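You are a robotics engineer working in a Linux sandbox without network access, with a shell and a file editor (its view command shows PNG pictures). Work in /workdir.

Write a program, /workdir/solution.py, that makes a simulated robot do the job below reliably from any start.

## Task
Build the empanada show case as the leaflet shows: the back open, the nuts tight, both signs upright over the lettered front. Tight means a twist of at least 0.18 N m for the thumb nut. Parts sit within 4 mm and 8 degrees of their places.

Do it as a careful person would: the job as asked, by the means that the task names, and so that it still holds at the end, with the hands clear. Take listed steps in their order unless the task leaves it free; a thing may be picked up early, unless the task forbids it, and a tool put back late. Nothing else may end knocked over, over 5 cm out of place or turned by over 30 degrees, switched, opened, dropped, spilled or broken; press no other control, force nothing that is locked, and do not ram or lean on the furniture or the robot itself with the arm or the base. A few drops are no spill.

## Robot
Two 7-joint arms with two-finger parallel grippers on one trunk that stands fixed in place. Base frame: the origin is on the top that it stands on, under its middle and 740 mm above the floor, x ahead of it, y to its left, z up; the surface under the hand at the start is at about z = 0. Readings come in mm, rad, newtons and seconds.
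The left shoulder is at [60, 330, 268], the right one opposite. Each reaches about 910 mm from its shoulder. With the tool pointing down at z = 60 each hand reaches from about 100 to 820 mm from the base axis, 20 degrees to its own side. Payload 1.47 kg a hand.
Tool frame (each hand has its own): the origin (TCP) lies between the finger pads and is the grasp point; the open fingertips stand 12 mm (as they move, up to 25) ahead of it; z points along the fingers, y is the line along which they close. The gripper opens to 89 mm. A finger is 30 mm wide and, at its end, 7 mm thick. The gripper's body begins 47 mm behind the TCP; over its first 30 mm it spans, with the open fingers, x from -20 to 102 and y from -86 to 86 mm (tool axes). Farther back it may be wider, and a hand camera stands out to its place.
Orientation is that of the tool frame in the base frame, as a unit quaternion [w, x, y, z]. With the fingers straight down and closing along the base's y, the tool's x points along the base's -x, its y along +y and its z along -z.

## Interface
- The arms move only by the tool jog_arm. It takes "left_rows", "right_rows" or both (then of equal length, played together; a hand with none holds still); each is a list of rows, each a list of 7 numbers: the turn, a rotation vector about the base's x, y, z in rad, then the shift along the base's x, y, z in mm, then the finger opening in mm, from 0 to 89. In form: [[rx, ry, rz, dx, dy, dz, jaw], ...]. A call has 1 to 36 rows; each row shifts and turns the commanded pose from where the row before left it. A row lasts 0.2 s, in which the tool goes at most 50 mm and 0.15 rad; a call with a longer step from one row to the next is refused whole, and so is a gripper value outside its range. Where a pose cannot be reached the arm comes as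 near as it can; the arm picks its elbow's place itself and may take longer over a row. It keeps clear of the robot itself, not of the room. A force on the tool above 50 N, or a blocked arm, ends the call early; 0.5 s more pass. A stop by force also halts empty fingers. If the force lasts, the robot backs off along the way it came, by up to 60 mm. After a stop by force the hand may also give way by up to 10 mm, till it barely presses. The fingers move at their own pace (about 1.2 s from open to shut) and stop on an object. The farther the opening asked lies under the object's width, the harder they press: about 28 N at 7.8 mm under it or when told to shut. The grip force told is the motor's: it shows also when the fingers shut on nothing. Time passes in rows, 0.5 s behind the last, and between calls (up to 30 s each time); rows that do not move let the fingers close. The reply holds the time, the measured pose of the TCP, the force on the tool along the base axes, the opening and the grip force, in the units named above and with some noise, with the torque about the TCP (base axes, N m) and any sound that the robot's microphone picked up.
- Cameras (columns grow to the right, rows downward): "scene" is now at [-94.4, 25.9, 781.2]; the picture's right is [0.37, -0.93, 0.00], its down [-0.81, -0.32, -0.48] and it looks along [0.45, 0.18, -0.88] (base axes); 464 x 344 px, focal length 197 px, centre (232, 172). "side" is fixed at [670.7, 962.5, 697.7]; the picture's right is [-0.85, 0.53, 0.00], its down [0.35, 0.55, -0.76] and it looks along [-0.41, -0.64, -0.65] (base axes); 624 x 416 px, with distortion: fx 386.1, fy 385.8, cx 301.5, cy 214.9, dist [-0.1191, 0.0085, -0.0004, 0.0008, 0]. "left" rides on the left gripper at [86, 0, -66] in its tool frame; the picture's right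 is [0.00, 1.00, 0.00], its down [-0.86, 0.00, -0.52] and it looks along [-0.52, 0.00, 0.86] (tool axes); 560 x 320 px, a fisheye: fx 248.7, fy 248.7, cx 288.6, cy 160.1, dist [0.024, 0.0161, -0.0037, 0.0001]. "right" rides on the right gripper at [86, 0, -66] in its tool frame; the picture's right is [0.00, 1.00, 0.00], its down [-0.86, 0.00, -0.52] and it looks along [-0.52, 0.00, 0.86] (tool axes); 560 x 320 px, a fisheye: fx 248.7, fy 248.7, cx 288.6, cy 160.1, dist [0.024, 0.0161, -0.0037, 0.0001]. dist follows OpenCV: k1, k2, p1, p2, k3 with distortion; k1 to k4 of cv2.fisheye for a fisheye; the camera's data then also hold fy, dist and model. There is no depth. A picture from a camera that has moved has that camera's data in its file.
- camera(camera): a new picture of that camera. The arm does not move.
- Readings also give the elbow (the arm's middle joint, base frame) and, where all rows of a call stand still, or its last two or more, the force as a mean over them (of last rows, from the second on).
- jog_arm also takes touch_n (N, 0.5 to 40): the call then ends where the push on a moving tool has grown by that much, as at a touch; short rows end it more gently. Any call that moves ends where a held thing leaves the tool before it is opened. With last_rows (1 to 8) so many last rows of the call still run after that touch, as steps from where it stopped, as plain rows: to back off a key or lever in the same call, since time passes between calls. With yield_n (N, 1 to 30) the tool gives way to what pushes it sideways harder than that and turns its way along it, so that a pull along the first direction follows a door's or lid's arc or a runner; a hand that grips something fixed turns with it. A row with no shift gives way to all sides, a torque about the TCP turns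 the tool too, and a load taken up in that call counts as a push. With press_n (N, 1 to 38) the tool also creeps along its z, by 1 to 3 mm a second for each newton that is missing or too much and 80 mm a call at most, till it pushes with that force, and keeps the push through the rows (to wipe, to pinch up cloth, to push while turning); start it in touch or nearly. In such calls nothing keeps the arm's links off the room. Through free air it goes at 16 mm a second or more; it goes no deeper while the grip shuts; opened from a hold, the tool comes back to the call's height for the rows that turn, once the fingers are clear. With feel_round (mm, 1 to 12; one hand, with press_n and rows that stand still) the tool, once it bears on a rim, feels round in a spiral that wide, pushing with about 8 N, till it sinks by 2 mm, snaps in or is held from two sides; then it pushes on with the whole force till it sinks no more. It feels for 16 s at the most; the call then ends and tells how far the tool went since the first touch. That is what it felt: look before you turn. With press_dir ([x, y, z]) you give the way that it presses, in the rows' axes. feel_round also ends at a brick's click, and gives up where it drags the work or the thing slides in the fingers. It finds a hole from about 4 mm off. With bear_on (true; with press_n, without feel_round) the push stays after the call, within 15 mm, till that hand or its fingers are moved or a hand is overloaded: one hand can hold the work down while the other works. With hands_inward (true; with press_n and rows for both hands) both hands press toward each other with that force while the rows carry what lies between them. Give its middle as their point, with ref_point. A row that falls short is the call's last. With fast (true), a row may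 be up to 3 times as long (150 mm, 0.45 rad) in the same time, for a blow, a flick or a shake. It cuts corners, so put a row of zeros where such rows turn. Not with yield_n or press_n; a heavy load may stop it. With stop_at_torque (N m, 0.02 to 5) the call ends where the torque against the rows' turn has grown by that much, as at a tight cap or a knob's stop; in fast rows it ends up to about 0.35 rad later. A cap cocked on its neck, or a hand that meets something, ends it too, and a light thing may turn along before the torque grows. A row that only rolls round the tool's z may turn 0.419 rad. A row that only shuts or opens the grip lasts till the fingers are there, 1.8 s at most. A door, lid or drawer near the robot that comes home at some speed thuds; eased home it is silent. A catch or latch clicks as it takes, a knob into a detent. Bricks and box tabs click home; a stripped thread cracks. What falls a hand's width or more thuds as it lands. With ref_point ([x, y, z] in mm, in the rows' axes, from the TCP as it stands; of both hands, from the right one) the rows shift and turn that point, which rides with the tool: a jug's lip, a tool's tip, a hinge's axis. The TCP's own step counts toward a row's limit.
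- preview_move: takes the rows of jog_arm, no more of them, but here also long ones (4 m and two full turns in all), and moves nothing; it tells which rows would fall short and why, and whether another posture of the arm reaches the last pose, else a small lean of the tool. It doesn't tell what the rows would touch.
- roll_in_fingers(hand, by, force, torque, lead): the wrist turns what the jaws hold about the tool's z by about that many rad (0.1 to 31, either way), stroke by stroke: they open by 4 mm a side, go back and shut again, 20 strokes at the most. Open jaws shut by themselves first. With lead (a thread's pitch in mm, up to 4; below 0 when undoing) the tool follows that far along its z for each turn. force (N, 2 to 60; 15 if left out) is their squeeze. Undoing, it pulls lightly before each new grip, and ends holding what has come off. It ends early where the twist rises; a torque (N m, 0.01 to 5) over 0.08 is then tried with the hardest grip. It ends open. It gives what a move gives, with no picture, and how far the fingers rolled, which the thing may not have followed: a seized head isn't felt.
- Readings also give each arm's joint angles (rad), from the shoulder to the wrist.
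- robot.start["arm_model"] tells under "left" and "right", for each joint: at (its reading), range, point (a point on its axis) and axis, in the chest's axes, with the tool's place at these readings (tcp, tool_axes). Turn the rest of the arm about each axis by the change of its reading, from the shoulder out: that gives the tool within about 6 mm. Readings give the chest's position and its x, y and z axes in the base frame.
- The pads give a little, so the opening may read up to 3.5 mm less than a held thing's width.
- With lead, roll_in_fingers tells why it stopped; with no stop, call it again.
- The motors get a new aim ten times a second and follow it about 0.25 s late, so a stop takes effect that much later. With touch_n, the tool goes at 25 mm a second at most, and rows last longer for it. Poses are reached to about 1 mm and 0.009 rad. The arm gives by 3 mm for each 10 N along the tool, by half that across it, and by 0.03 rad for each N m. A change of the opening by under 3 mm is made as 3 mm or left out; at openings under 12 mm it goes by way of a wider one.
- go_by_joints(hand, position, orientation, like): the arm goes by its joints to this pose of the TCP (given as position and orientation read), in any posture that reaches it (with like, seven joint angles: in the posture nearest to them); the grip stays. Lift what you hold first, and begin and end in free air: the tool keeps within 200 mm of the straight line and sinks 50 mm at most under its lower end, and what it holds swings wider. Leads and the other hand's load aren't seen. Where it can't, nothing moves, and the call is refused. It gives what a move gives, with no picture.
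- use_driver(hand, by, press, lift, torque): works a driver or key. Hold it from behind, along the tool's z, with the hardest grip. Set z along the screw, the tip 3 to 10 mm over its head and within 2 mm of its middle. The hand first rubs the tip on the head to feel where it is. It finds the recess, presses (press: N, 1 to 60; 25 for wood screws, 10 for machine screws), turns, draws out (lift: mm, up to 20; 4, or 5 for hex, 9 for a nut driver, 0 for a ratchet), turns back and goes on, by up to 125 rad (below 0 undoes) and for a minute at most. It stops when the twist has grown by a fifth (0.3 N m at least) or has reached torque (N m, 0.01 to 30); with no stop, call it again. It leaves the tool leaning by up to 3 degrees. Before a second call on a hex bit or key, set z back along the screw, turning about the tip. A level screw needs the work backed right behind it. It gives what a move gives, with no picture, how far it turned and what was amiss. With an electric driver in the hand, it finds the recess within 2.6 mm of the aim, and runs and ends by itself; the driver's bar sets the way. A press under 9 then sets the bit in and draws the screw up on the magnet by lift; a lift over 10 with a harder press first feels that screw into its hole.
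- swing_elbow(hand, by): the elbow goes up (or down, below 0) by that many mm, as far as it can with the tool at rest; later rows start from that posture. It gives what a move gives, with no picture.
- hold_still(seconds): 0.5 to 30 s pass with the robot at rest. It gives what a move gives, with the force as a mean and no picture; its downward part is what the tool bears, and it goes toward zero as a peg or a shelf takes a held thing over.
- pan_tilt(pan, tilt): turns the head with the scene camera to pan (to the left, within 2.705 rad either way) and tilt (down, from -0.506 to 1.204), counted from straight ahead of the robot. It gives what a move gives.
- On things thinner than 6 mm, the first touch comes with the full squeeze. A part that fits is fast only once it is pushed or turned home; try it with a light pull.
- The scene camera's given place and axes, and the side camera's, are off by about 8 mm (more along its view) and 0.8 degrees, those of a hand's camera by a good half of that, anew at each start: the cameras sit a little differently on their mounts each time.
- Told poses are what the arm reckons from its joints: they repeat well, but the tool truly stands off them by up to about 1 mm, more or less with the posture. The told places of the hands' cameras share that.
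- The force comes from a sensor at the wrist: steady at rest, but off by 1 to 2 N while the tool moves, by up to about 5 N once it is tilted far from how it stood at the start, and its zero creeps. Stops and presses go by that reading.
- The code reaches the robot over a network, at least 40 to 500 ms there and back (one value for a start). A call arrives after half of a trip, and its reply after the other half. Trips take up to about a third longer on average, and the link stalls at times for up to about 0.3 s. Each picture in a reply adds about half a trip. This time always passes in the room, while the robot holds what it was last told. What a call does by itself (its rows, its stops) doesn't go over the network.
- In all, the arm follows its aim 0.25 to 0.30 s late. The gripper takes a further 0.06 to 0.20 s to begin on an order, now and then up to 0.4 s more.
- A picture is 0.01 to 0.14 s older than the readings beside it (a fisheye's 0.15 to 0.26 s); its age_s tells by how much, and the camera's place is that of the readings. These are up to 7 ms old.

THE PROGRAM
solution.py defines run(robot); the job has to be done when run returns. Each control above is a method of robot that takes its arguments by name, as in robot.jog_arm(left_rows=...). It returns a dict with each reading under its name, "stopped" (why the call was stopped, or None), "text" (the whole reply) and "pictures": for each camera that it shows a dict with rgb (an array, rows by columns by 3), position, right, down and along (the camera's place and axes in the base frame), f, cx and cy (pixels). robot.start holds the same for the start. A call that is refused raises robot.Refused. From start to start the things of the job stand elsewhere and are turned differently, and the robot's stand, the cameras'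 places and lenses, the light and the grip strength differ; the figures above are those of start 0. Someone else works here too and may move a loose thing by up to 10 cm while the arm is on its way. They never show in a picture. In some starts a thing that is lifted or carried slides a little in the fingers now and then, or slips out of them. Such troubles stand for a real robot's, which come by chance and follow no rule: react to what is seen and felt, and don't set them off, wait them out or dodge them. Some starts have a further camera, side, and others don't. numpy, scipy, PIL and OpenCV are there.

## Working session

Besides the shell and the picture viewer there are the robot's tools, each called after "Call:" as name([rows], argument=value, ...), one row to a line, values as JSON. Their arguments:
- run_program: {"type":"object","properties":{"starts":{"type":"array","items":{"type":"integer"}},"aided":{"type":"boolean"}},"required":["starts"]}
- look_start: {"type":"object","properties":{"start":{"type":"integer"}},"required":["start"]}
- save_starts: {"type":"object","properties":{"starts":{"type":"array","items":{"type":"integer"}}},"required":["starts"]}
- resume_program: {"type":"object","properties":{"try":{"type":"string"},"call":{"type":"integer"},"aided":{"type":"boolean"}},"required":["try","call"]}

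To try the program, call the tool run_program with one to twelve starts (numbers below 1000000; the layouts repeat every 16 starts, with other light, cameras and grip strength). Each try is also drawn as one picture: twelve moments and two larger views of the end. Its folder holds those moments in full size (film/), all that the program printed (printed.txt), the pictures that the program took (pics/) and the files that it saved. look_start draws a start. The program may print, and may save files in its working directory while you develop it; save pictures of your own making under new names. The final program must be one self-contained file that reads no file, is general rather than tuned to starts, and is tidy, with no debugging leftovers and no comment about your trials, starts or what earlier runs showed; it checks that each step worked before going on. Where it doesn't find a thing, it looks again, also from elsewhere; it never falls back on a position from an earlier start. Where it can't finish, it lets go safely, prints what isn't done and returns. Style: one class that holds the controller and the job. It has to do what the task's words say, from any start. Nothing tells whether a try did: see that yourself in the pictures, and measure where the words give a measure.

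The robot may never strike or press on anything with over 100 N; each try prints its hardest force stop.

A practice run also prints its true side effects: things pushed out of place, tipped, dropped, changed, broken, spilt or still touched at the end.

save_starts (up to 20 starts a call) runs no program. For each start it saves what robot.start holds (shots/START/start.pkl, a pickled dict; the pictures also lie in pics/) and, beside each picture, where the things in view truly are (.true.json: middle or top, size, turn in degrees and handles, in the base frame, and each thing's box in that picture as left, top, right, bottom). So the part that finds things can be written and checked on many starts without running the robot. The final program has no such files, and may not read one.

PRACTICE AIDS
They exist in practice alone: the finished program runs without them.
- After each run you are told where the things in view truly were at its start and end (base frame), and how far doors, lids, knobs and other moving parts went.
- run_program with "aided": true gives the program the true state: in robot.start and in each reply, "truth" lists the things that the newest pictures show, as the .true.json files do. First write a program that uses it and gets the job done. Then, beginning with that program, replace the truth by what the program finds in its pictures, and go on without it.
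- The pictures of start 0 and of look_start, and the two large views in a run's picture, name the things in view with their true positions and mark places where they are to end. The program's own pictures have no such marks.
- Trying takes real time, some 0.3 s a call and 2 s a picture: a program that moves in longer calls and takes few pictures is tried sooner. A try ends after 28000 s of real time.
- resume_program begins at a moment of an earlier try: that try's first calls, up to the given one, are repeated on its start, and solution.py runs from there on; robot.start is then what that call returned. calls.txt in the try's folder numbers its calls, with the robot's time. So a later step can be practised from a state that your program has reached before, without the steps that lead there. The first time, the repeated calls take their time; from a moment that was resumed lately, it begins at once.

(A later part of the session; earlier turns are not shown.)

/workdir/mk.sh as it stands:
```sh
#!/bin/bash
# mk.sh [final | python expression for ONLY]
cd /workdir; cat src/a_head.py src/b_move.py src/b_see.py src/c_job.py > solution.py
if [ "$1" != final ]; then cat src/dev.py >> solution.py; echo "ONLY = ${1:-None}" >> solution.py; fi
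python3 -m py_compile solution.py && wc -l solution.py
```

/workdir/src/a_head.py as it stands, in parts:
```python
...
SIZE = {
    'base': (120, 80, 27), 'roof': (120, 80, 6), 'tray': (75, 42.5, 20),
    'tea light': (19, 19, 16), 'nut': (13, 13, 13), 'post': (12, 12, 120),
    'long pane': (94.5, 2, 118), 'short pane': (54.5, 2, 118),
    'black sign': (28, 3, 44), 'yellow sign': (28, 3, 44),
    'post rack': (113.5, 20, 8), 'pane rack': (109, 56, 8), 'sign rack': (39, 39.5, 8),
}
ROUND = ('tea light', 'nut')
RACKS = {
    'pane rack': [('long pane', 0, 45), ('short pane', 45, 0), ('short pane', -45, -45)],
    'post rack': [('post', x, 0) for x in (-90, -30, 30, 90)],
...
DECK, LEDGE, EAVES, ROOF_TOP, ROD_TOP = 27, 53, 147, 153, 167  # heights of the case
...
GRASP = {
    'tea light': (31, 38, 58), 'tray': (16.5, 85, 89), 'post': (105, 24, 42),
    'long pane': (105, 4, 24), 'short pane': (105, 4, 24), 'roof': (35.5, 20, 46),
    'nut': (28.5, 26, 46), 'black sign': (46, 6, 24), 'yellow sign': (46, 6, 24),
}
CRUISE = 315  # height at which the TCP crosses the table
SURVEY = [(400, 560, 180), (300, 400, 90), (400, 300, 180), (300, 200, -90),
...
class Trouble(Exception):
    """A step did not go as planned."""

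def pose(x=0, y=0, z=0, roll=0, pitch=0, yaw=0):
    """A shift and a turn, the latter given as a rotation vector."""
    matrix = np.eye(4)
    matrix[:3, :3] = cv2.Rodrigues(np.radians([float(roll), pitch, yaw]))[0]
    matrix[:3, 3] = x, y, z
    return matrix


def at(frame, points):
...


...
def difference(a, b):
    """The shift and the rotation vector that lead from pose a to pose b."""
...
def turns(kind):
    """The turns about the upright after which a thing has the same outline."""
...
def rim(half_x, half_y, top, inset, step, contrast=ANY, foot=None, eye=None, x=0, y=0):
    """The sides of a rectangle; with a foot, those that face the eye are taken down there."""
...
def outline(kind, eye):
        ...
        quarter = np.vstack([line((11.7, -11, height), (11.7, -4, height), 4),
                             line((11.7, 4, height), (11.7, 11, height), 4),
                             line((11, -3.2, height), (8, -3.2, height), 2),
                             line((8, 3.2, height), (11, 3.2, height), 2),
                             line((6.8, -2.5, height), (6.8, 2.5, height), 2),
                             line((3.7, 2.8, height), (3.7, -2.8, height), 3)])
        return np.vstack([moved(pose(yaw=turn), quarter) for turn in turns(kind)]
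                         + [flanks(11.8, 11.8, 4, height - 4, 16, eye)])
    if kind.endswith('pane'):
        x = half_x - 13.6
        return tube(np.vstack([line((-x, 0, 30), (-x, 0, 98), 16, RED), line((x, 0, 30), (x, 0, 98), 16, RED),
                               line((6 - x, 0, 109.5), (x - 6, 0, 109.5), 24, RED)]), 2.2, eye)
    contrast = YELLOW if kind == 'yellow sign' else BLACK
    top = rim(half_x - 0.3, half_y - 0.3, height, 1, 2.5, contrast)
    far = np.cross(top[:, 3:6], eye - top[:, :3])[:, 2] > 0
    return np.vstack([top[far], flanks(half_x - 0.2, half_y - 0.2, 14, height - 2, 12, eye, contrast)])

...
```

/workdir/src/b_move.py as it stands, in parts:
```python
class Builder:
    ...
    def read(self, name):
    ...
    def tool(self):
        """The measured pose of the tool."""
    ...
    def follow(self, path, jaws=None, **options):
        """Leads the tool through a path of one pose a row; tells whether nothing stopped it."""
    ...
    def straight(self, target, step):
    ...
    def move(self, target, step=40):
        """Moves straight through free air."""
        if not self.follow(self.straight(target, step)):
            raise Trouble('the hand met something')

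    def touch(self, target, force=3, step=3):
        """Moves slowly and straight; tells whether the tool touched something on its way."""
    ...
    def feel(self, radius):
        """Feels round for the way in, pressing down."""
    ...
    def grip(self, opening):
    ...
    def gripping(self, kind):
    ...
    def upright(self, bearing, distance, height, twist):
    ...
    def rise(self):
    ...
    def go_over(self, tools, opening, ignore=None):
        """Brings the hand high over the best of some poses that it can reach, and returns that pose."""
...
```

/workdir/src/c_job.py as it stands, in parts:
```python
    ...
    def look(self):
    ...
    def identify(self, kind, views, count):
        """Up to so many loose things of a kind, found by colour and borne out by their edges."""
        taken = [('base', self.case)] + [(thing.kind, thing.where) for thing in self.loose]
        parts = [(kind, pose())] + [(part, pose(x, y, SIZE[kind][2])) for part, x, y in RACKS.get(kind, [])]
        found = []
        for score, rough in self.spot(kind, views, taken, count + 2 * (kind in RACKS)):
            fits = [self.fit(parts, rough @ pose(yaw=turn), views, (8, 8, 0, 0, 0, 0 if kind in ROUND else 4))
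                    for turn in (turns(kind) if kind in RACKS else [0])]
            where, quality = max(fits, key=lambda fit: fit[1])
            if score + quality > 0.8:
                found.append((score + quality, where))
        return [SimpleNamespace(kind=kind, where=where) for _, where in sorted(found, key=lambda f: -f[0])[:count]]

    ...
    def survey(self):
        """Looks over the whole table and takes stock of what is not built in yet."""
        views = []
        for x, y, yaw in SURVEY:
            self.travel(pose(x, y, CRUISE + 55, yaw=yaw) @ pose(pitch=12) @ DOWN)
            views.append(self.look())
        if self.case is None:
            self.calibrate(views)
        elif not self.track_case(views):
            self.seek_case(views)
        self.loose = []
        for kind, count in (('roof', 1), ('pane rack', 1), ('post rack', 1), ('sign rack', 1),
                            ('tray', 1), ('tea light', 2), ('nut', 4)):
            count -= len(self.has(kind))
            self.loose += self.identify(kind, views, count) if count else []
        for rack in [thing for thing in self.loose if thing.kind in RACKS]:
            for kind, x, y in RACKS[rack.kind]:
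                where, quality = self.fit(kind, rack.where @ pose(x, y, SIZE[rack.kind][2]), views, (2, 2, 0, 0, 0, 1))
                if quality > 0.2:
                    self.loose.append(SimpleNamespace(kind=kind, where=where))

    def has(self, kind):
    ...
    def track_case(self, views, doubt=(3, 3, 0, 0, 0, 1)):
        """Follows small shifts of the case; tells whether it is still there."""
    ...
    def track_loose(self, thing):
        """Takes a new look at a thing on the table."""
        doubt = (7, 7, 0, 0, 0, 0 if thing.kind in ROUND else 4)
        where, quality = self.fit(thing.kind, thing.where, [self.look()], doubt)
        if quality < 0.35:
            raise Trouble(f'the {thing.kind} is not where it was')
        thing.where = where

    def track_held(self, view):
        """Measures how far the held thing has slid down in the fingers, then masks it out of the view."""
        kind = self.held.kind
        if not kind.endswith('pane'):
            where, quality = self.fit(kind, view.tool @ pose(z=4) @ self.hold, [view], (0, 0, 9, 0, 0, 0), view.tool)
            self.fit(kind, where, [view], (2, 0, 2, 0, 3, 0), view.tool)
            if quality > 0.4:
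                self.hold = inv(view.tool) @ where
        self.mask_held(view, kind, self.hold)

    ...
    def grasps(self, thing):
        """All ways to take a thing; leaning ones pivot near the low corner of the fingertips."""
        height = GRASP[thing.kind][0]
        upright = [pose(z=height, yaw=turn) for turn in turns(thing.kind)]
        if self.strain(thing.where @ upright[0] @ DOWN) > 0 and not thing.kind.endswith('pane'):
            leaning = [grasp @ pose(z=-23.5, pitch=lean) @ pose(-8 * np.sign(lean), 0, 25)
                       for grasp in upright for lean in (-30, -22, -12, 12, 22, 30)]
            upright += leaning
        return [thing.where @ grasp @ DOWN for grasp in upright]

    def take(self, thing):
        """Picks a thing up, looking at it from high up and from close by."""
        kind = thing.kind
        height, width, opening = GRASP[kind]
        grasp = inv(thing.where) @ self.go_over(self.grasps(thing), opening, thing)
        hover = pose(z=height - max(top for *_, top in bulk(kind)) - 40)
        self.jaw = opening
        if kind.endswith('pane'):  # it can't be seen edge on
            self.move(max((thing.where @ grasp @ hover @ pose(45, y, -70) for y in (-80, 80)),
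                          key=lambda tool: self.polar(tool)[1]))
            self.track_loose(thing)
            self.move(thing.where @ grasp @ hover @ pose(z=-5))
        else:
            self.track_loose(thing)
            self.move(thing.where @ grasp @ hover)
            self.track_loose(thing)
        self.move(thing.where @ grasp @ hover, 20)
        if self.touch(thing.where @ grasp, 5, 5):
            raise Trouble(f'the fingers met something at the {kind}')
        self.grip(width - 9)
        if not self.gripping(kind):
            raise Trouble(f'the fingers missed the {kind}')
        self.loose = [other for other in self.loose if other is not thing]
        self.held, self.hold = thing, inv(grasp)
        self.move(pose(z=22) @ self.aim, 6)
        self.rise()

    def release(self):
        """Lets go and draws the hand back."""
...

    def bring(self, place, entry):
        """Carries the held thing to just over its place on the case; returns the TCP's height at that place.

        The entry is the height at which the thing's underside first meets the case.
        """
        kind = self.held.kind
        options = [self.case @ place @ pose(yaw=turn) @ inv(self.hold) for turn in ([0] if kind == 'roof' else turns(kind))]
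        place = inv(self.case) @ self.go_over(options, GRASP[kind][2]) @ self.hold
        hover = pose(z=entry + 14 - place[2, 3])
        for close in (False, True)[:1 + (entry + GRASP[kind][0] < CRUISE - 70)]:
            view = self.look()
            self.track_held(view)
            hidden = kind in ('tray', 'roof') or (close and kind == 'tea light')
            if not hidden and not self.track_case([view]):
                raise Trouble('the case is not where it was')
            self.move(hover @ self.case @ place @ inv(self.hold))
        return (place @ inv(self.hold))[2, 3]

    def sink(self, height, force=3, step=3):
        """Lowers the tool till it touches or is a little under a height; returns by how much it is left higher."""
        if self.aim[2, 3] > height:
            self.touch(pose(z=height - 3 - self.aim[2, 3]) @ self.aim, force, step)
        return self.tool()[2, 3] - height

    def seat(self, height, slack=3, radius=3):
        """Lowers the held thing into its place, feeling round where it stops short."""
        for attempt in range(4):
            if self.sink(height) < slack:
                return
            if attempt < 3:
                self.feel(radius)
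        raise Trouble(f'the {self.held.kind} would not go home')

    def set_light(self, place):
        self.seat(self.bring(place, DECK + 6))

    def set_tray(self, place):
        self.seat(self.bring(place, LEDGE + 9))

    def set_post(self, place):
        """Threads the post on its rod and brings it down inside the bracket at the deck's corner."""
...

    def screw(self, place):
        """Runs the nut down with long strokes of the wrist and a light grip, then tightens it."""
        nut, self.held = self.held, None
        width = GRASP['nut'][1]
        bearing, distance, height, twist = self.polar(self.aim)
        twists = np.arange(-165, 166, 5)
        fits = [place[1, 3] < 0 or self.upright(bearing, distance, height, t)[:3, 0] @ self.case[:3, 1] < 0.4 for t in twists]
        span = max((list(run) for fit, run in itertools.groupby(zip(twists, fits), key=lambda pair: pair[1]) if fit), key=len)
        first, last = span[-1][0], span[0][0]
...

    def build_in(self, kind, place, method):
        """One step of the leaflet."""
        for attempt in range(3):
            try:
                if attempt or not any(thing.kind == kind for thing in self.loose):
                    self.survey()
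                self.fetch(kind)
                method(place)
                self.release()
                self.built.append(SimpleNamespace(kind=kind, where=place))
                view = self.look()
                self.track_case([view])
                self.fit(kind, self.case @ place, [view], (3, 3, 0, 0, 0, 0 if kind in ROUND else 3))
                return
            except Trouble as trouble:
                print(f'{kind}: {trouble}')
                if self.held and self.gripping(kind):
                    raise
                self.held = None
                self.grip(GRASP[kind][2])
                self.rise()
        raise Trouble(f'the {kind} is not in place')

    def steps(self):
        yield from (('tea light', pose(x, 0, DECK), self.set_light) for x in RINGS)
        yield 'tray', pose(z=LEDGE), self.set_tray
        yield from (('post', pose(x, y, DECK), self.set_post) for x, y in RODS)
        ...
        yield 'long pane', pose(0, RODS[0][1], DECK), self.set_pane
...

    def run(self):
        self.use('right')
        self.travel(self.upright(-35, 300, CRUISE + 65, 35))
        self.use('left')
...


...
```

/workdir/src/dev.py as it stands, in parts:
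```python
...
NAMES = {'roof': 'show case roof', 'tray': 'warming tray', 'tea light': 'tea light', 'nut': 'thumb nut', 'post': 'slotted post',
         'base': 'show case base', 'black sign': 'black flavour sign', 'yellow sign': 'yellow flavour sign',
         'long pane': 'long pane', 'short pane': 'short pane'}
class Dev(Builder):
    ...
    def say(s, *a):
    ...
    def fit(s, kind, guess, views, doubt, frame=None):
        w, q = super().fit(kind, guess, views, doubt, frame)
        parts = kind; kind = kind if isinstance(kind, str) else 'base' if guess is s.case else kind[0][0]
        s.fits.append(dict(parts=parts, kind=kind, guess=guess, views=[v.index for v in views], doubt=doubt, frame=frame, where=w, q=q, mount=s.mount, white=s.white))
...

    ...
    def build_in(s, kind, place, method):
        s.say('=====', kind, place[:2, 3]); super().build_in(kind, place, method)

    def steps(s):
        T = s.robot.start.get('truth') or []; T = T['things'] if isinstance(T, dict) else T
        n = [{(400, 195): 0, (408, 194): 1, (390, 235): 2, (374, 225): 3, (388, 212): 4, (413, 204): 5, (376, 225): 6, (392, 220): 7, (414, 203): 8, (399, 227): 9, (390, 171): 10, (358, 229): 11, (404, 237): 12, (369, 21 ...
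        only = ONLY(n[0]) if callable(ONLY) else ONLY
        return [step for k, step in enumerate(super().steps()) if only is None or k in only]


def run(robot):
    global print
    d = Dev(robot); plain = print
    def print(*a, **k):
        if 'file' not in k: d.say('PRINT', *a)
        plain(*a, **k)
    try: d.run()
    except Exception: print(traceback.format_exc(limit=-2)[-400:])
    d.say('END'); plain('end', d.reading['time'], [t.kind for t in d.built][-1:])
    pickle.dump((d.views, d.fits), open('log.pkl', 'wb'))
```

```bash
cd /workdir && for d in runs/014_* runs/015_*; do echo "## $d"; ./lg $d/log.txt | awk '/=====/{k=$3" "$4" "$5} /feel_round/{print k": "prev; print "      "$0} {prev=$0}' | cut -c1-230; done; for d in runs/015_*; do ./lg $d/log.txt | grep -A2 "touch_n': 7" | grep -v "^--" | awk '{printf "%s | ", $0} NR%3==0{print ""}' | sed -e "s/jog_ [0-9]* //g; s/{'touch_n': [0-9]}//g; s/tw[-0-9]* w [0-9.]*//g; s/stopped in row//" | cut -c1-330; done
```

```text
## runs/014_start0
tea light [28.:  146.7 jog_ 9 {'touch_n': 3} [397.9 160.7 62.9] case[28.2 0.6] tw-66 w 38.0 F [-0.3 0.5 0.6] T [-0.08, -0.02, 0.0] stopped in row 7: TOUCH
       164.0 jog_ 3 {'press_n': 8, 'feel_round': 3} [397.1 163.5 57.9] case[25.4 -0.3] tw-67 w 37.6 F [5.8 3.1 7.6] T [0.1, -0.11, 0.0] the left tool went since the first touch: [-1.0, 2.8, -4.8]
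## runs/014_start1
## runs/014_start2
post [102. -62.]:  241.6 jog_ 9 {'touch_n': 3} [339.6 131.4 283.3] case[102.4 -61.9] tw-49 w 24.0 F [-0.2 0.1 0.1] T [-0.03, 0.0, 0.03] stopped in row 6: TOUCH
       252.7 jog_ 3 {'press_n': 8, 'feel_round': 4} [340.2 128.1 203. ] case[105.7 -61.6] tw-48 w 24.0 F [0.3 -0.1 -1.3] T [0.01, 0.06, 0.03] the left tool went since the first touch: [0.4, -3.1, -80.3]
## runs/014_start3
## runs/015_start1
## runs/015_start11
post [102. -62.]:  108.8 jog_ 7 {'touch_n': 3} [299.5 126.5 141.8] case[102. -62.5] tw-48 w 24.1 F [-3.2 -1.1 0.3] T [-0.03, 0.01, 0.01] stopped in row 4: TOUCH
       127.2 jog_ 3 {'press_n': 8, 'feel_round': 3} [294.8 124.5 129.7] case[103.9 -67.2] tw-47 w 24.1 F [1.1 1.3 7.3] T [0.17, 0.05, 0.0] the left tool went since the first touch: [-4.7, -2.1, -2.0]
## runs/015_start2
post [102. 62.]:  167.9 jog_ 7 {'touch_n': 3} [462.4 140.3 141.7] case[101.5 61.5] tw-59 w 24.0 F [-0.4 0.4 -1.5] T [0.0, -0.01, 0.03] stopped in row 3: TOUCH
       181.5 jog_ 3 {'press_n': 8, 'feel_round': 3} [463. 140.2 131.2] case[101.6 62.1] tw-59 w 24.0 F [-0.7 0.6 0.6] T [0.0, 0.06, 0.02] the left tool went since the first touch: [-0.1, -0.2, -0.7] stopped in row 3: it sank and b
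## runs/015_start4
post [-102. 62.]:  195.9 jog_ 7 {'touch_n': 3} [431.5 323.7 139.5] case[-101.4 62.1] tw101 w 24.1 F [-0.2 -0.1 0.2] T [0.01, -0.01, -0.01] stopped in row 5: TOUCH
       201.1 jog_ 3 {'press_n': 8, 'feel_round': 3} [430.7 323. 132.3] case[-100.9 61.1] tw101 w 24.1 F [-0.5 -0.1 0.3] T [0.0, 0.03, 0.0] the left tool went since the first touch: [-0.6, -0.6, -7.2] stopped in row 3: it sank and 
## runs/015_start5
post [102. -62.]:  112.1 jog_ 7 {'touch_n': 3} [346.3 106.1 141.5] case[102.3 -62.3] tw-55 w 24.1 F [-1.3 0.1 -0.7] T [0.01, -0.03, -0.02] stopped in row 3: TOUCH
       120.1 jog_ 3 {'press_n': 8, 'feel_round': 3} [346.3 105.7 131.1] case[102.7 -62.3] tw-55 w 24.1 F [0.1 0.2 -0.2] T [0.01, 0.01, -0.02] the left tool went since the first touch: [-0.1, -0.9, -0.2] stopped in row 3: it sank a
## runs/015_start6
post [102. -62.]:  128.3 jog_ 7 {'touch_n': 3} [329.9 115.7 139.3] case[101.5 -62.2] tw-43 w 24.1 F [-0.3 -0.7 -0.9] T [-0.01, -0.02, 0.01] stopped in row 4: TOUCH
       136.3 jog_ 3 {'press_n': 8, 'feel_round': 3} [326.9 116.6 131.1] case[100.2 -65.1] tw-43 w 24.1 F [-0.2 -0.1 0.1] T [0.01, 0.03, 0.0] the left tool went since the first touch: [-3.2, 1.1, -0.3] stopped in row 3: it sank and
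post [-102. 62.]:  227.8 jog_ 7 {'touch_n': 3} [422.7 334.2 141. ] case[-101.9 62. ] tw-83 w 24.1 F [0. 0.5 -1.2] T [0.01, 0.03, 0.01] stopped in row 4: TOUCH
       243.5 jog_ 3 {'press_n': 8, 'feel_round': 3} [415.3 337.5 130.8] case[-106.2 55.1] tw-83 w 24.1 F [-1.4 -1.3 12.5] T [-0.03, 0.01, -0.01] the left tool went since the first touch: [-7.2, 3.5, -0.9]
 113.6  [349.5 89.6 145.7] case[102. -62.]  F [0.1 0.1 -0.9] T [-0.01, 0.01, 0.01] |  114.5 [349.9 90.4 145.6] case[101.2 -61.6]  F [-0.6 -0.1 -1. ] T [-0.03, 0.05, 0.01] |  116.6  [349.9 90.4 132. ] case[101.2 -61.6]  F [-0.3 0.2 0.6] T [0.02, 0.03, 0.0]  7: TOUCH | 
 152.3  [472.7 94.1 145. ] case[101.6 62. ]  F [0. 0.1 -0.9] T [-0.01, 0.01, 0.0] |  153.1 [471.9 94.2 145.1] case[101.5 61.2]  F [1. -0.7 -0.8] T [-0.02, -0.07, 0.01] |  155.2  [472.3 94.1 131.9] case[101.6 61.6]  F [-0.2 0.2 0.3] T [-0.03, 0.01, 0.01]  7: TOUCH | 
 191.4  [466.4 296.7 156.7] case[-102.3 62.1]  F [0. 0.3 -0.7] T [-0.06, -0.02, 0.0] |  192.2 [466.1 295.9 157.7] case[-101.5 61.8]  F [0.5 1.1 -0.7] T [-0.01, -0.06, 0.01] |  194.4  [466.3 296. 143.8] case[-101.6 62. ]  F [-0.3 0.3 0.7] T [-0.03, -0.01, 0.01]  7: TOUCH | 
 233.5  [342.8 293.1 144.2] case[-102.4 -61.2]  F [-0.2 0.2 -0.8] T [-0.03, -0.03, 0.01] |  234.4 [342.9 293. 144.5] case[-102.3 -61.1]  F [-0.2 0.3 -0.7] T [-0.05, -0.02, 0.01] |  236.4  [343. 292.9 131.3] case[-102.2 -61. ]  F [-0.2 0.1 0.4] T [-0.02, -0.03, 0.01]  7: TOUCH | 
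 106.7  [299.5 126.6 145. ] case[101.9 -62.5]  F [-0.3 -0.3 -0.6] T [-0.04, -0.01, 0.01] |  107.5 [299.5 126.8 145.1] case[101.7 -62.4]  F [-2.5 -1.8 -1.3] T [-0.05, -0.06, 0.01] |  108.8  [299.5 126.5 141.8] case[102. -62.5]  F [-3.2 -1.1 0.3] T [-0.03, 0.01, 0.01]  4: TOUCH | 
 163.7  [420.3 128.4 145.5] case[101.8 62. ]  F [-0.1 -0.3 -0.9] T [0.03, 0.01, -0.01] |  164.5 [420.3 128.3 145.8] case[101.9 62. ]  F [-0.3 -0.4 -0.8] T [0.05, 0.0, 0.0] |  166.6  [420. 128.4 131.4] case[101.8 61.7]  F [0.1 -0.2 0.7] T [0.02, 0.02, 0.0]  7: TOUCH | 
 124.1  [339.2 127.8 145.1] case[102.2 -62.1]  F [0.2 0.1 -1.2] T [-0.03, 0.03, 0.02] |  125.1 [339.2 127.7 145.4] case[102.3 -62.1]  F [0.1 0.1 -1.2] T [-0.03, 0.03, 0.01] |  127.4  [339.8 128.1 131.6] case[102. -61.5]  F [0.2 -0.1 0. ] T [0.01, 0.08, 0.01]  7: TOUCH | 
 165.4  [463. 140.7 145.6] case[101.1 62.2]  F [0.2 2.6 -0.5] T [0.02, 0.01, 0.02] |  166.4 [462.9 140.6 145.6] case[101.2 62.1]  F [0.1 2.7 -0.7] T [-0.01, 0.0, 0.02] |  167.9  [462.4 140.3 141.7] case[101.5 61.5]  F [-0.4 0.4 -1.5] T [0.0, -0.01, 0.03]  3: TOUCH | 
 223.0  [441.7 343.8 144.8] case[-101.9 62.2]  F [0.1 0. -1.6] T [0.0, 0.02, 0.03] |  223.9 [441.8 343.7 145. ] case[-101.8 62.2]  F [0.1 0. -1.1] T [-0.02, 0.02, 0.04] |  226.2  [441.5 343.6 131.2] case[-101.7 61.9]  F [-0.1 0. 0.4] T [-0.02, 0.0, 0.03]  7: TOUCH | 
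 112.6  [346.2 100.7 145.2] case[102.4 -61.5]  F [-0.1 0.1 -1.1] T [-0.01, -0.03, 0.01] |  113.4 [346.2 100.6 145.5] case[102.5 -61.5]  F [0. 0.2 -1.2] T [-0.02, -0.01, 0.01] |  115.5  [346.2 101.3 131.9] case[101.8 -61.4]  F [-0.2 0.2 -0.1] T [-0.02, -0.05, 0.0]  7: TOUCH | 
 153.9  [468. 123.1 145.6] case[102.4 62. ]  F [0. 0.1 -1.1] T [-0.01, 0.0, -0.01] |  154.7 [468. 123.3 146.2] case[102.2 62.1]  F [-0.1 0.1 -1.1] T [-0.01, -0.01, 0.0] |  156.8  [468.2 123.4 131.9] case[102.1 62.3]  F [-0.6 0.1 0.1] T [-0.02, -0.06, -0.01]  7: TOUCH | 
 193.6  [431.3 323.6 147.6] case[-101.3 61.8]  F [0.4 -3.5 0.1] T [0.02, -0.01, 0.0] |  194.4 [431.3 323.8 146.9] case[-101.5 61.9]  F [0. -1. -1.1] T [0.01, -0.04, 0.0] |  195.9  [431.5 323.7 139.5] case[-101.4 62.1]  F [-0.2 -0.1 0.2] T [0.01, -0.01, -0.01]  5: TOUCH | 
 235.7  [308.9 302. 146. ] case[-102.2 -62.3]  F [0.3 -0.9 -0.9] T [-0.01, -0.01, 0.0] |  236.5 [309.7 301.5 145.9] case[-101.5 -61.6]  F [-1.5 -0.5 -1.1] T [-0.02, 0.0, 0.0] |  238.6  [309.5 301.5 131.9] case[-101.6 -61.8]  F [-0.5 0.2 0.2] T [0.02, 0.03, 0.01]  7: TOUCH | 
 110.0  [346.5 106.5 144.5] case[101.9 -62.1]  F [0. 0. -1.1] T [0.01, -0.01, -0.01] |  110.8 [346.6 106.4 144.9] case[102. -62.]  F [-2.4 0. -1.3] T [0.0, -0.02, -0.01] |  112.1  [346.3 106.1 141.5] case[102.3 -62.3]  F [-1.3 0.1 -0.7] T [0.01, -0.03, -0.02]  3: TOUCH | 
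 154.1  [470. 98.8 145.4] case[102.1 61.9]  F [-0.2 0. -1. ] T [0.01, -0.02, -0.02] |  154.9 [470. 98.7 145.5] case[102.2 61.9]  F [-0.2 0. -1. ] T [0.02, 0.0, -0.02] |  156.9  [469.8 99. 131.5] case[101.9 61.7]  F [0. -0.2 0.3] T [0.03, 0.02, -0.02]  7: TOUCH | 
 194.4  [481.3 301.7 145.6] case[-101.3 62.1]  F [0. -0.1 -0.9] T [0.02, 0.02, -0.02] |  195.2 [481.2 301.7 145.2] case[-101.3 62. ]  F [0. -0.1 -1. ] T [0.01, 0.0, -0.02] |  197.3  [481.1 301.8 131.9] case[-101.4 61.9]  F [-0.2 0.1 0.3] T [-0.02, 0.01, -0.02]  7: TOUCH | 
 125.5  [329.8 115.3 145.3] case[101.9 -62.4]  F [0. 0.2 -0.8] T [-0.05, 0.0, 0.02] |  126.6 [329.9 115.4 145.3] case[101.8 -62.3]  F [-2.2 -1.1 -0.4] T [-0.04, -0.01, 0.01] |  128.3  [329.9 115.7 139.3] case[101.5 -62.2]  F [-0.3 -0.7 -0.9] T [-0.01, -0.02, 0.01]  4: TOUCH | 
 176.0  [450. 132.4 144.6] case[101.6 62.5]  F [0. -0.2 -1. ] T [0.02, 0.03, 0.0] |  177.1 [450. 132.4 144.8] case[101.6 62.5]  F [0.1 -0.1 -1. ] T [0.02, 0.01, 0.0] |  179.3  [449.6 132.6 131.5] case[101.3 62.1]  F [0.1 -0.2 0.6] T [0.03, 0.03, 0.0]  7: TOUCH | 
 225.0  [422.7 334.3 146.5] case[-102. 62.]  F [-0.1 0.1 -0.7] T [0.02, -0.02, 0.0] |  226.1 [421.6 334. 145.7] case[-101.9 60.9]  F [0.1 1.2 -1.1] T [0.01, 0.01, 0.0] |  227.8  [422.7 334.2 141. ] case[-101.9 62. ]  F [0. 0.5 -1.2] T [0.01, 0.03, 0.01]  4: TOUCH | 
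```

```bash
cd /workdir && mkdir -p bak && cp -r src bak/src_015 && python3 - <<'E'
import re
p='src/c_job.py'; s=open(p).read()
def rep(a,b):
    global s
    assert s.count(a)==1,(s.count(a),a); s=s.replace(a,b)
rep("""        return [SimpleNamespace(kind=kind, where=where) for _, where in sorted(found, key=lambda f: -f[0])[:count]]""",
"""        return [Thing(kind, where) for _, where in sorted(found, key=lambda f: -f[0])[:count]]""")
rep("""                where, quality = self.fit(kind, rack.where @ pose(x, y, SIZE[rack.kind][2]), views, (2, 2, 0, 0, 0, 1))
                if quality > 0.2:
                    self.loose.append(SimpleNamespace(kind=kind, where=where))
""","""                slot = pose(x, y, SIZE[rack.kind][2])
                where, quality = self.fit(kind, rack.where @ slot, views, (2, 2, 0, 0, 0, 1))
                if kind in PANES and quality > 0.2:  # glass is hard to see, so it is placed by its rack
                    self.loose.append(Thing(kind, rack.where @ slot, [(rack.kind, inv(slot))]))
                elif quality > 0.55:
                    self.loose.append(Thing(kind, where))
""")
rep("self.fit(thing.kind, thing.where, [self.look()], doubt)","self.fit(thing.marks or thing.kind, thing.where, [self.look()], doubt)")
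rep("""        if not kind.endswith('pane'):
            where, quality = self.fit(kind, view.tool @ pose(z=4) @ self.hold, [view], (0, 0, 9, 0, 0, 0), view.tool)
            self.fit(kind, where, [view], (2, 0, 2, 0, 3, 0), view.tool)
""","""        if kind not in PANES:
            where, quality = self.fit(kind, view.tool @ pose(z=6) @ self.hold, [view], (0, 0, 10, 0, 0, 0), view.tool)
""")
rep("and not thing.kind.endswith('pane'):","and thing.kind not in PANES:")
a=s.index("        if kind.endswith('pane'):  # it can't be seen edge on"); b=s.index("        self.move(thing.where @ grasp @ hover, 20)")
s=s[:a]+"""        for _ in range(2):
            self.track_loose(thing)
            self.move(thing.where @ grasp @ hover)
"""+s[b+len("        self.move(thing.where @ grasp @ hover, 20)\n"):]
a=s.index("    def bring(self"); b=s.index("    def screw(self")
s=s[:a]+'''    def bring(self, place, entry):
        """Carries the held thing to just over the entry, the height at which it first meets the case."""
        kind = self.held.kind
        options = [self.case @ place @ pose(yaw=turn) @ inv(self.hold) for turn in ([0] if kind == 'roof' else turns(kind))]
        place = inv(self.case) @ self.go_over(options, GRASP[kind][2]) @ self.hold
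        hover = pose(z=entry + 14 - place[2, 3])
        for close in (False, True)[:1 + (entry + GRASP[kind][0] < CRUISE - 70)]:
            view = self.look()
            self.track_held(view)
            hidden = kind in ('tray', 'roof') or (close and kind == 'tea light')
            if not hidden and not self.track_case([view]):
                raise Trouble('the case is not where it was')
            self.move(hover @ self.case @ place @ inv(self.hold))

    def above(self, level):
        """How far the held thing's underside is over a level."""
        return (self.tool() @ self.hold)[2, 3] - level

    def sink(self, level, force, step=3):
        """Lowers the held thing till it touches or is a little under a level; tells whether it got there."""
        if self.above(level) > -4:
            self.touch(pose(z=-self.above(level) - 5) @ self.aim, force, step)
        if self.above(level) > 2.5:  # it may have slid in the fingers
            self.track_held(self.look())
        return self.above(level) < 2.5

    def enter(self, entry):
        """Lowers the held thing into the mouth of its place, feeling round where it bears on the rim."""
        for radius in (3, 5):
            if self.sink(entry - 5, 3) or self.sink(entry - 5, 6, 2):
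                return
            self.feel(radius)
        if not self.sink(entry - 5, 6, 2):
            raise Trouble(f'the {self.held.kind} found no way in')

    def settle(self, level, nudges=()):
        """Lowers the held thing till it stands on its seat, nudging it where it catches."""
        if self.above(level) > 30:
            self.sink(level + 20, 7, 5)
        start = self.aim
        for nudge in (None, *nudges):
            if nudge is not None:
                self.move(pose(z=self.aim[2, 3] + 2 - start[2, 3]) @ start @ nudge)
            if self.sink(level, 6, 2):
                if self.above(level) < -3.5:
                    raise Trouble(f'the {self.held.kind} met no seat')
                return
        raise Trouble(f'the {self.held.kind} would not go home')

    def insert(self, place, entry):
        self.bring(place, entry)
        self.enter(entry)
        self.settle(place[2, 3])

    def set_light(self, place):
        self.insert(place, DECK + 6)

    def set_tray(self, place):
        self.insert(place, LEDGE + 9)

    def set_post(self, place):
        """Threads the post on its rod and brings its foot down inside the bracket at the deck's corner."""
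        self.bring(place, ROD_TOP)
        self.enter(ROD_TOP)
        x, y, _ = self.aim[:3, :3].T @ self.case[:3, :3] @ -np.sign(place[:3, 3])  # inward, in the tool's axes
        self.settle(DECK, [pose(roll=-lean * y, pitch=lean * x, yaw=turn)
                           for lean, turn in ((0.6, 0), (0.6, 2), (0.6, -2), (1.1, 0), (-0.5, 0))])

    def set_pane(self, place):
        """Dips one corner into its slot, slides it to the slot's back, and levels the pane into the other slot."""
        self.bring(place, EAVES + 10)
        half = SIZE[self.held.kind][0]
        corner = self.aim @ self.hold @ pose(x=half)
        corner[2, 3] = EAVES
        slant = np.degrees(4 / half)

        def posed(along, across, height, slant=slant, swing=0):
            return corner @ pose(along, across, height, yaw=swing) @ pose(pitch=slant) @ pose(x=-half) @ inv(self.hold)

        def dipped(tool):
            return at(inv(corner) @ tool @ self.hold, [half, 0, 0])

        self.move(posed(0, 8, 24), 10)
        if not self.touch(posed(0, 8, -6), 2, 3):  # down on the post: the pane may have slid in the fingers
            raise Trouble('the pane met no post')
        self.hold = pose(z=dipped(self.tool())[2]) @ self.hold
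        self.move(posed(0, 8, 3))
        self.move(posed(-0.7, 0, 3), 4)
        if not self.touch(posed(9, 0, 3), 2, 1):  # along to the rod, which stands in the post's middle
            raise Trouble('the pane met no rod')
        along = dipped(self.tool())[0] - 5.5
        for across in SEARCH:
            self.move(posed(along, across, 3), 10)
            if not self.touch(posed(along, across, -4.5), 2, 2):
                break
        else:
            raise Trouble('the pane found no slot')
        self.touch(posed(along + 5, across, -4.5), 2, 1)
        along = dipped(self.aim)[0] - 0.3
        for swing in np.degrees(np.array(SEARCH) / (2 * half)):
            self.move(posed(along, across, -4.5, slant, swing), 2)
            self.touch(posed(along, across, -6, 0, swing), 2.5, 1)
            if at(self.tool() @ self.hold, [-half, 0, 0])[2] < EAVES - 3:
                break
        else:
            raise Trouble('the pane found no second slot')
        self.touch(posed(along - 0.7, across, -25, 0, swing), 4, 3)
        self.settle(DECK)

    def set_roof(self, place):
        self.insert(place, ROD_TOP)

    def set_sign(self, place):
        self.insert(place, EAVES + 17)

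    def set_nut(self, place):
        self.bring(place, ROD_TOP)
        self.enter(ROD_TOP)
        self.screw(place)

'''+s[b:]
a=s.index("    def build_in(self"); b=s.index("    def steps(self")
s=s[:a]+'''    def put_back(self):
        """Sets the held thing down where it was taken from."""
        thing = self.held
        self.go_over([thing.where @ inv(self.hold)], GRASP[thing.kind][2])
        self.track_held(self.look())
        self.move(pose(z=35) @ thing.where @ inv(self.hold))
        self.sink(thing.where[2, 3], 4)
        self.loose.append(thing)
        self.release()

    def attempt(self, kind, place, method, again):
        if again and self.held:
            self.put_back()
        if again or not any(thing.kind == kind for thing in self.loose):
            self.survey()
        self.fetch(kind)
        try:
            method(place)
        except Trouble as trouble:
            if not self.gripping(kind):
                raise
            print(f'{kind}: {trouble}')
            self.rise()
            method(place)
        self.release()
        self.built.append(Thing(kind, place))
        view = self.look()
        self.track_case([view])
        self.fit(kind, self.case @ place, [view], (3, 3, 0, 0, 0, 0 if kind in ROUND else 3))

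    def build_in(self, kind, place, method):
        """One step of the leaflet."""
        for again in range(3):
            try:
                return self.attempt(kind, place, method, again)
            except Trouble as trouble:
                print(f'{kind}: {trouble}')
                if not (self.held and self.gripping(kind)):
                    self.held = None
                    self.grip(GRASP[kind][2])
                self.rise()
        raise Trouble(f'the {kind} is not in place')

'''+s[b:]
rep("self.upright(-35, 300, CRUISE + 65, 35)","self.upright(-65, 470, CRUISE + 85, 35)")
open(p,'w').write(s)

p='src/a_head.py'; s=open(p).read()
rep("ROUND = ('tea light', 'nut')\n","ROUND = ('tea light', 'nut')\nPANES = ('long pane', 'short pane')\n")
rep("if kind.endswith('pane'):","if kind in PANES:")
rep("CRUISE = 315","SEARCH = (0, 1.2, -1.2, 2.4, -2.4, 0.6, -0.6, 3.6, -3.6)  # sideways offsets at which a slot is tried\nCRUISE = 315")
rep('''def pose(x=0''','''class Thing(SimpleNamespace):
    """A part or a rack: its kind, its pose, and the other things, if any, that show where it is."""

    def __init__(self, kind, where, marks=None):
        super().__init__(kind=kind, where=where, marks=marks)


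def pose(x=0''')
open(p,'w').write(s)

p='src/b_move.py'; s=open(p).read()
rep('''        if not self.follow(self.straight(target, step)):
            raise Trouble('the hand met something')
''','''        for _ in range(2):
            if not self.follow(self.straight(target, step)):
                raise Trouble('the hand met something')
            miss = difference(target, self.tool())
            if norm(miss[:3]) < 2 and norm(miss[3:]) < 1:
                return
            self.aim = self.tool()  # a press has left the commanded pose elsewhere
''')
open(p,'w').write(s)

p='src/dev.py'; s=open(p).read()
rep("s.say('=====', kind, place[:2, 3]); super().build_in(kind, place, method)","""s.say('=====', kind, place[:2, 3])
        try: super().build_in(kind, place, method)
        except Exception:
            print('GAVE UP', kind, traceback.format_exc(limit=-1)[-200:])
            if s.held: s.put_back()

    def survey(s):
        n = len(s.views); super().survey(); seen = {}
        for v in s.views[n:]:
            for t in v['truth']: seen[t['name'], tuple(t['centre'])] = t
        for t in seen.values():
            if t['tilt'] > 3 and t['name'] in NAMES.values(): print('TILTED', t['name'], t['centre'], 'case', at(inv(s.case), t['centre']), t['tilt'], t['foot_top_z'])

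    def fetch(s, kind):
        if not any(t.kind == kind for t in s.loose): raise RuntimeError('none in sight')
        super().fetch(kind)""")
rep("kind = kind if isinstance(kind, str) else 'base' if guess is s.case else kind[0][0]","kind = kind if isinstance(kind, str) else 'base' if guess is s.case else kind[0][0]; kind = ('long pane' if abs(parts[0][1][0, 3]) < 1 else 'short pane') if kind == 'pane rack' and len(parts) == 1 else kind")
rep("    d.say('END');","    d.say('END'); plain('built', len(d.built));")
open(p,'w').write(s)
E
./mk.sh
```

```text
1148 solution.py
```

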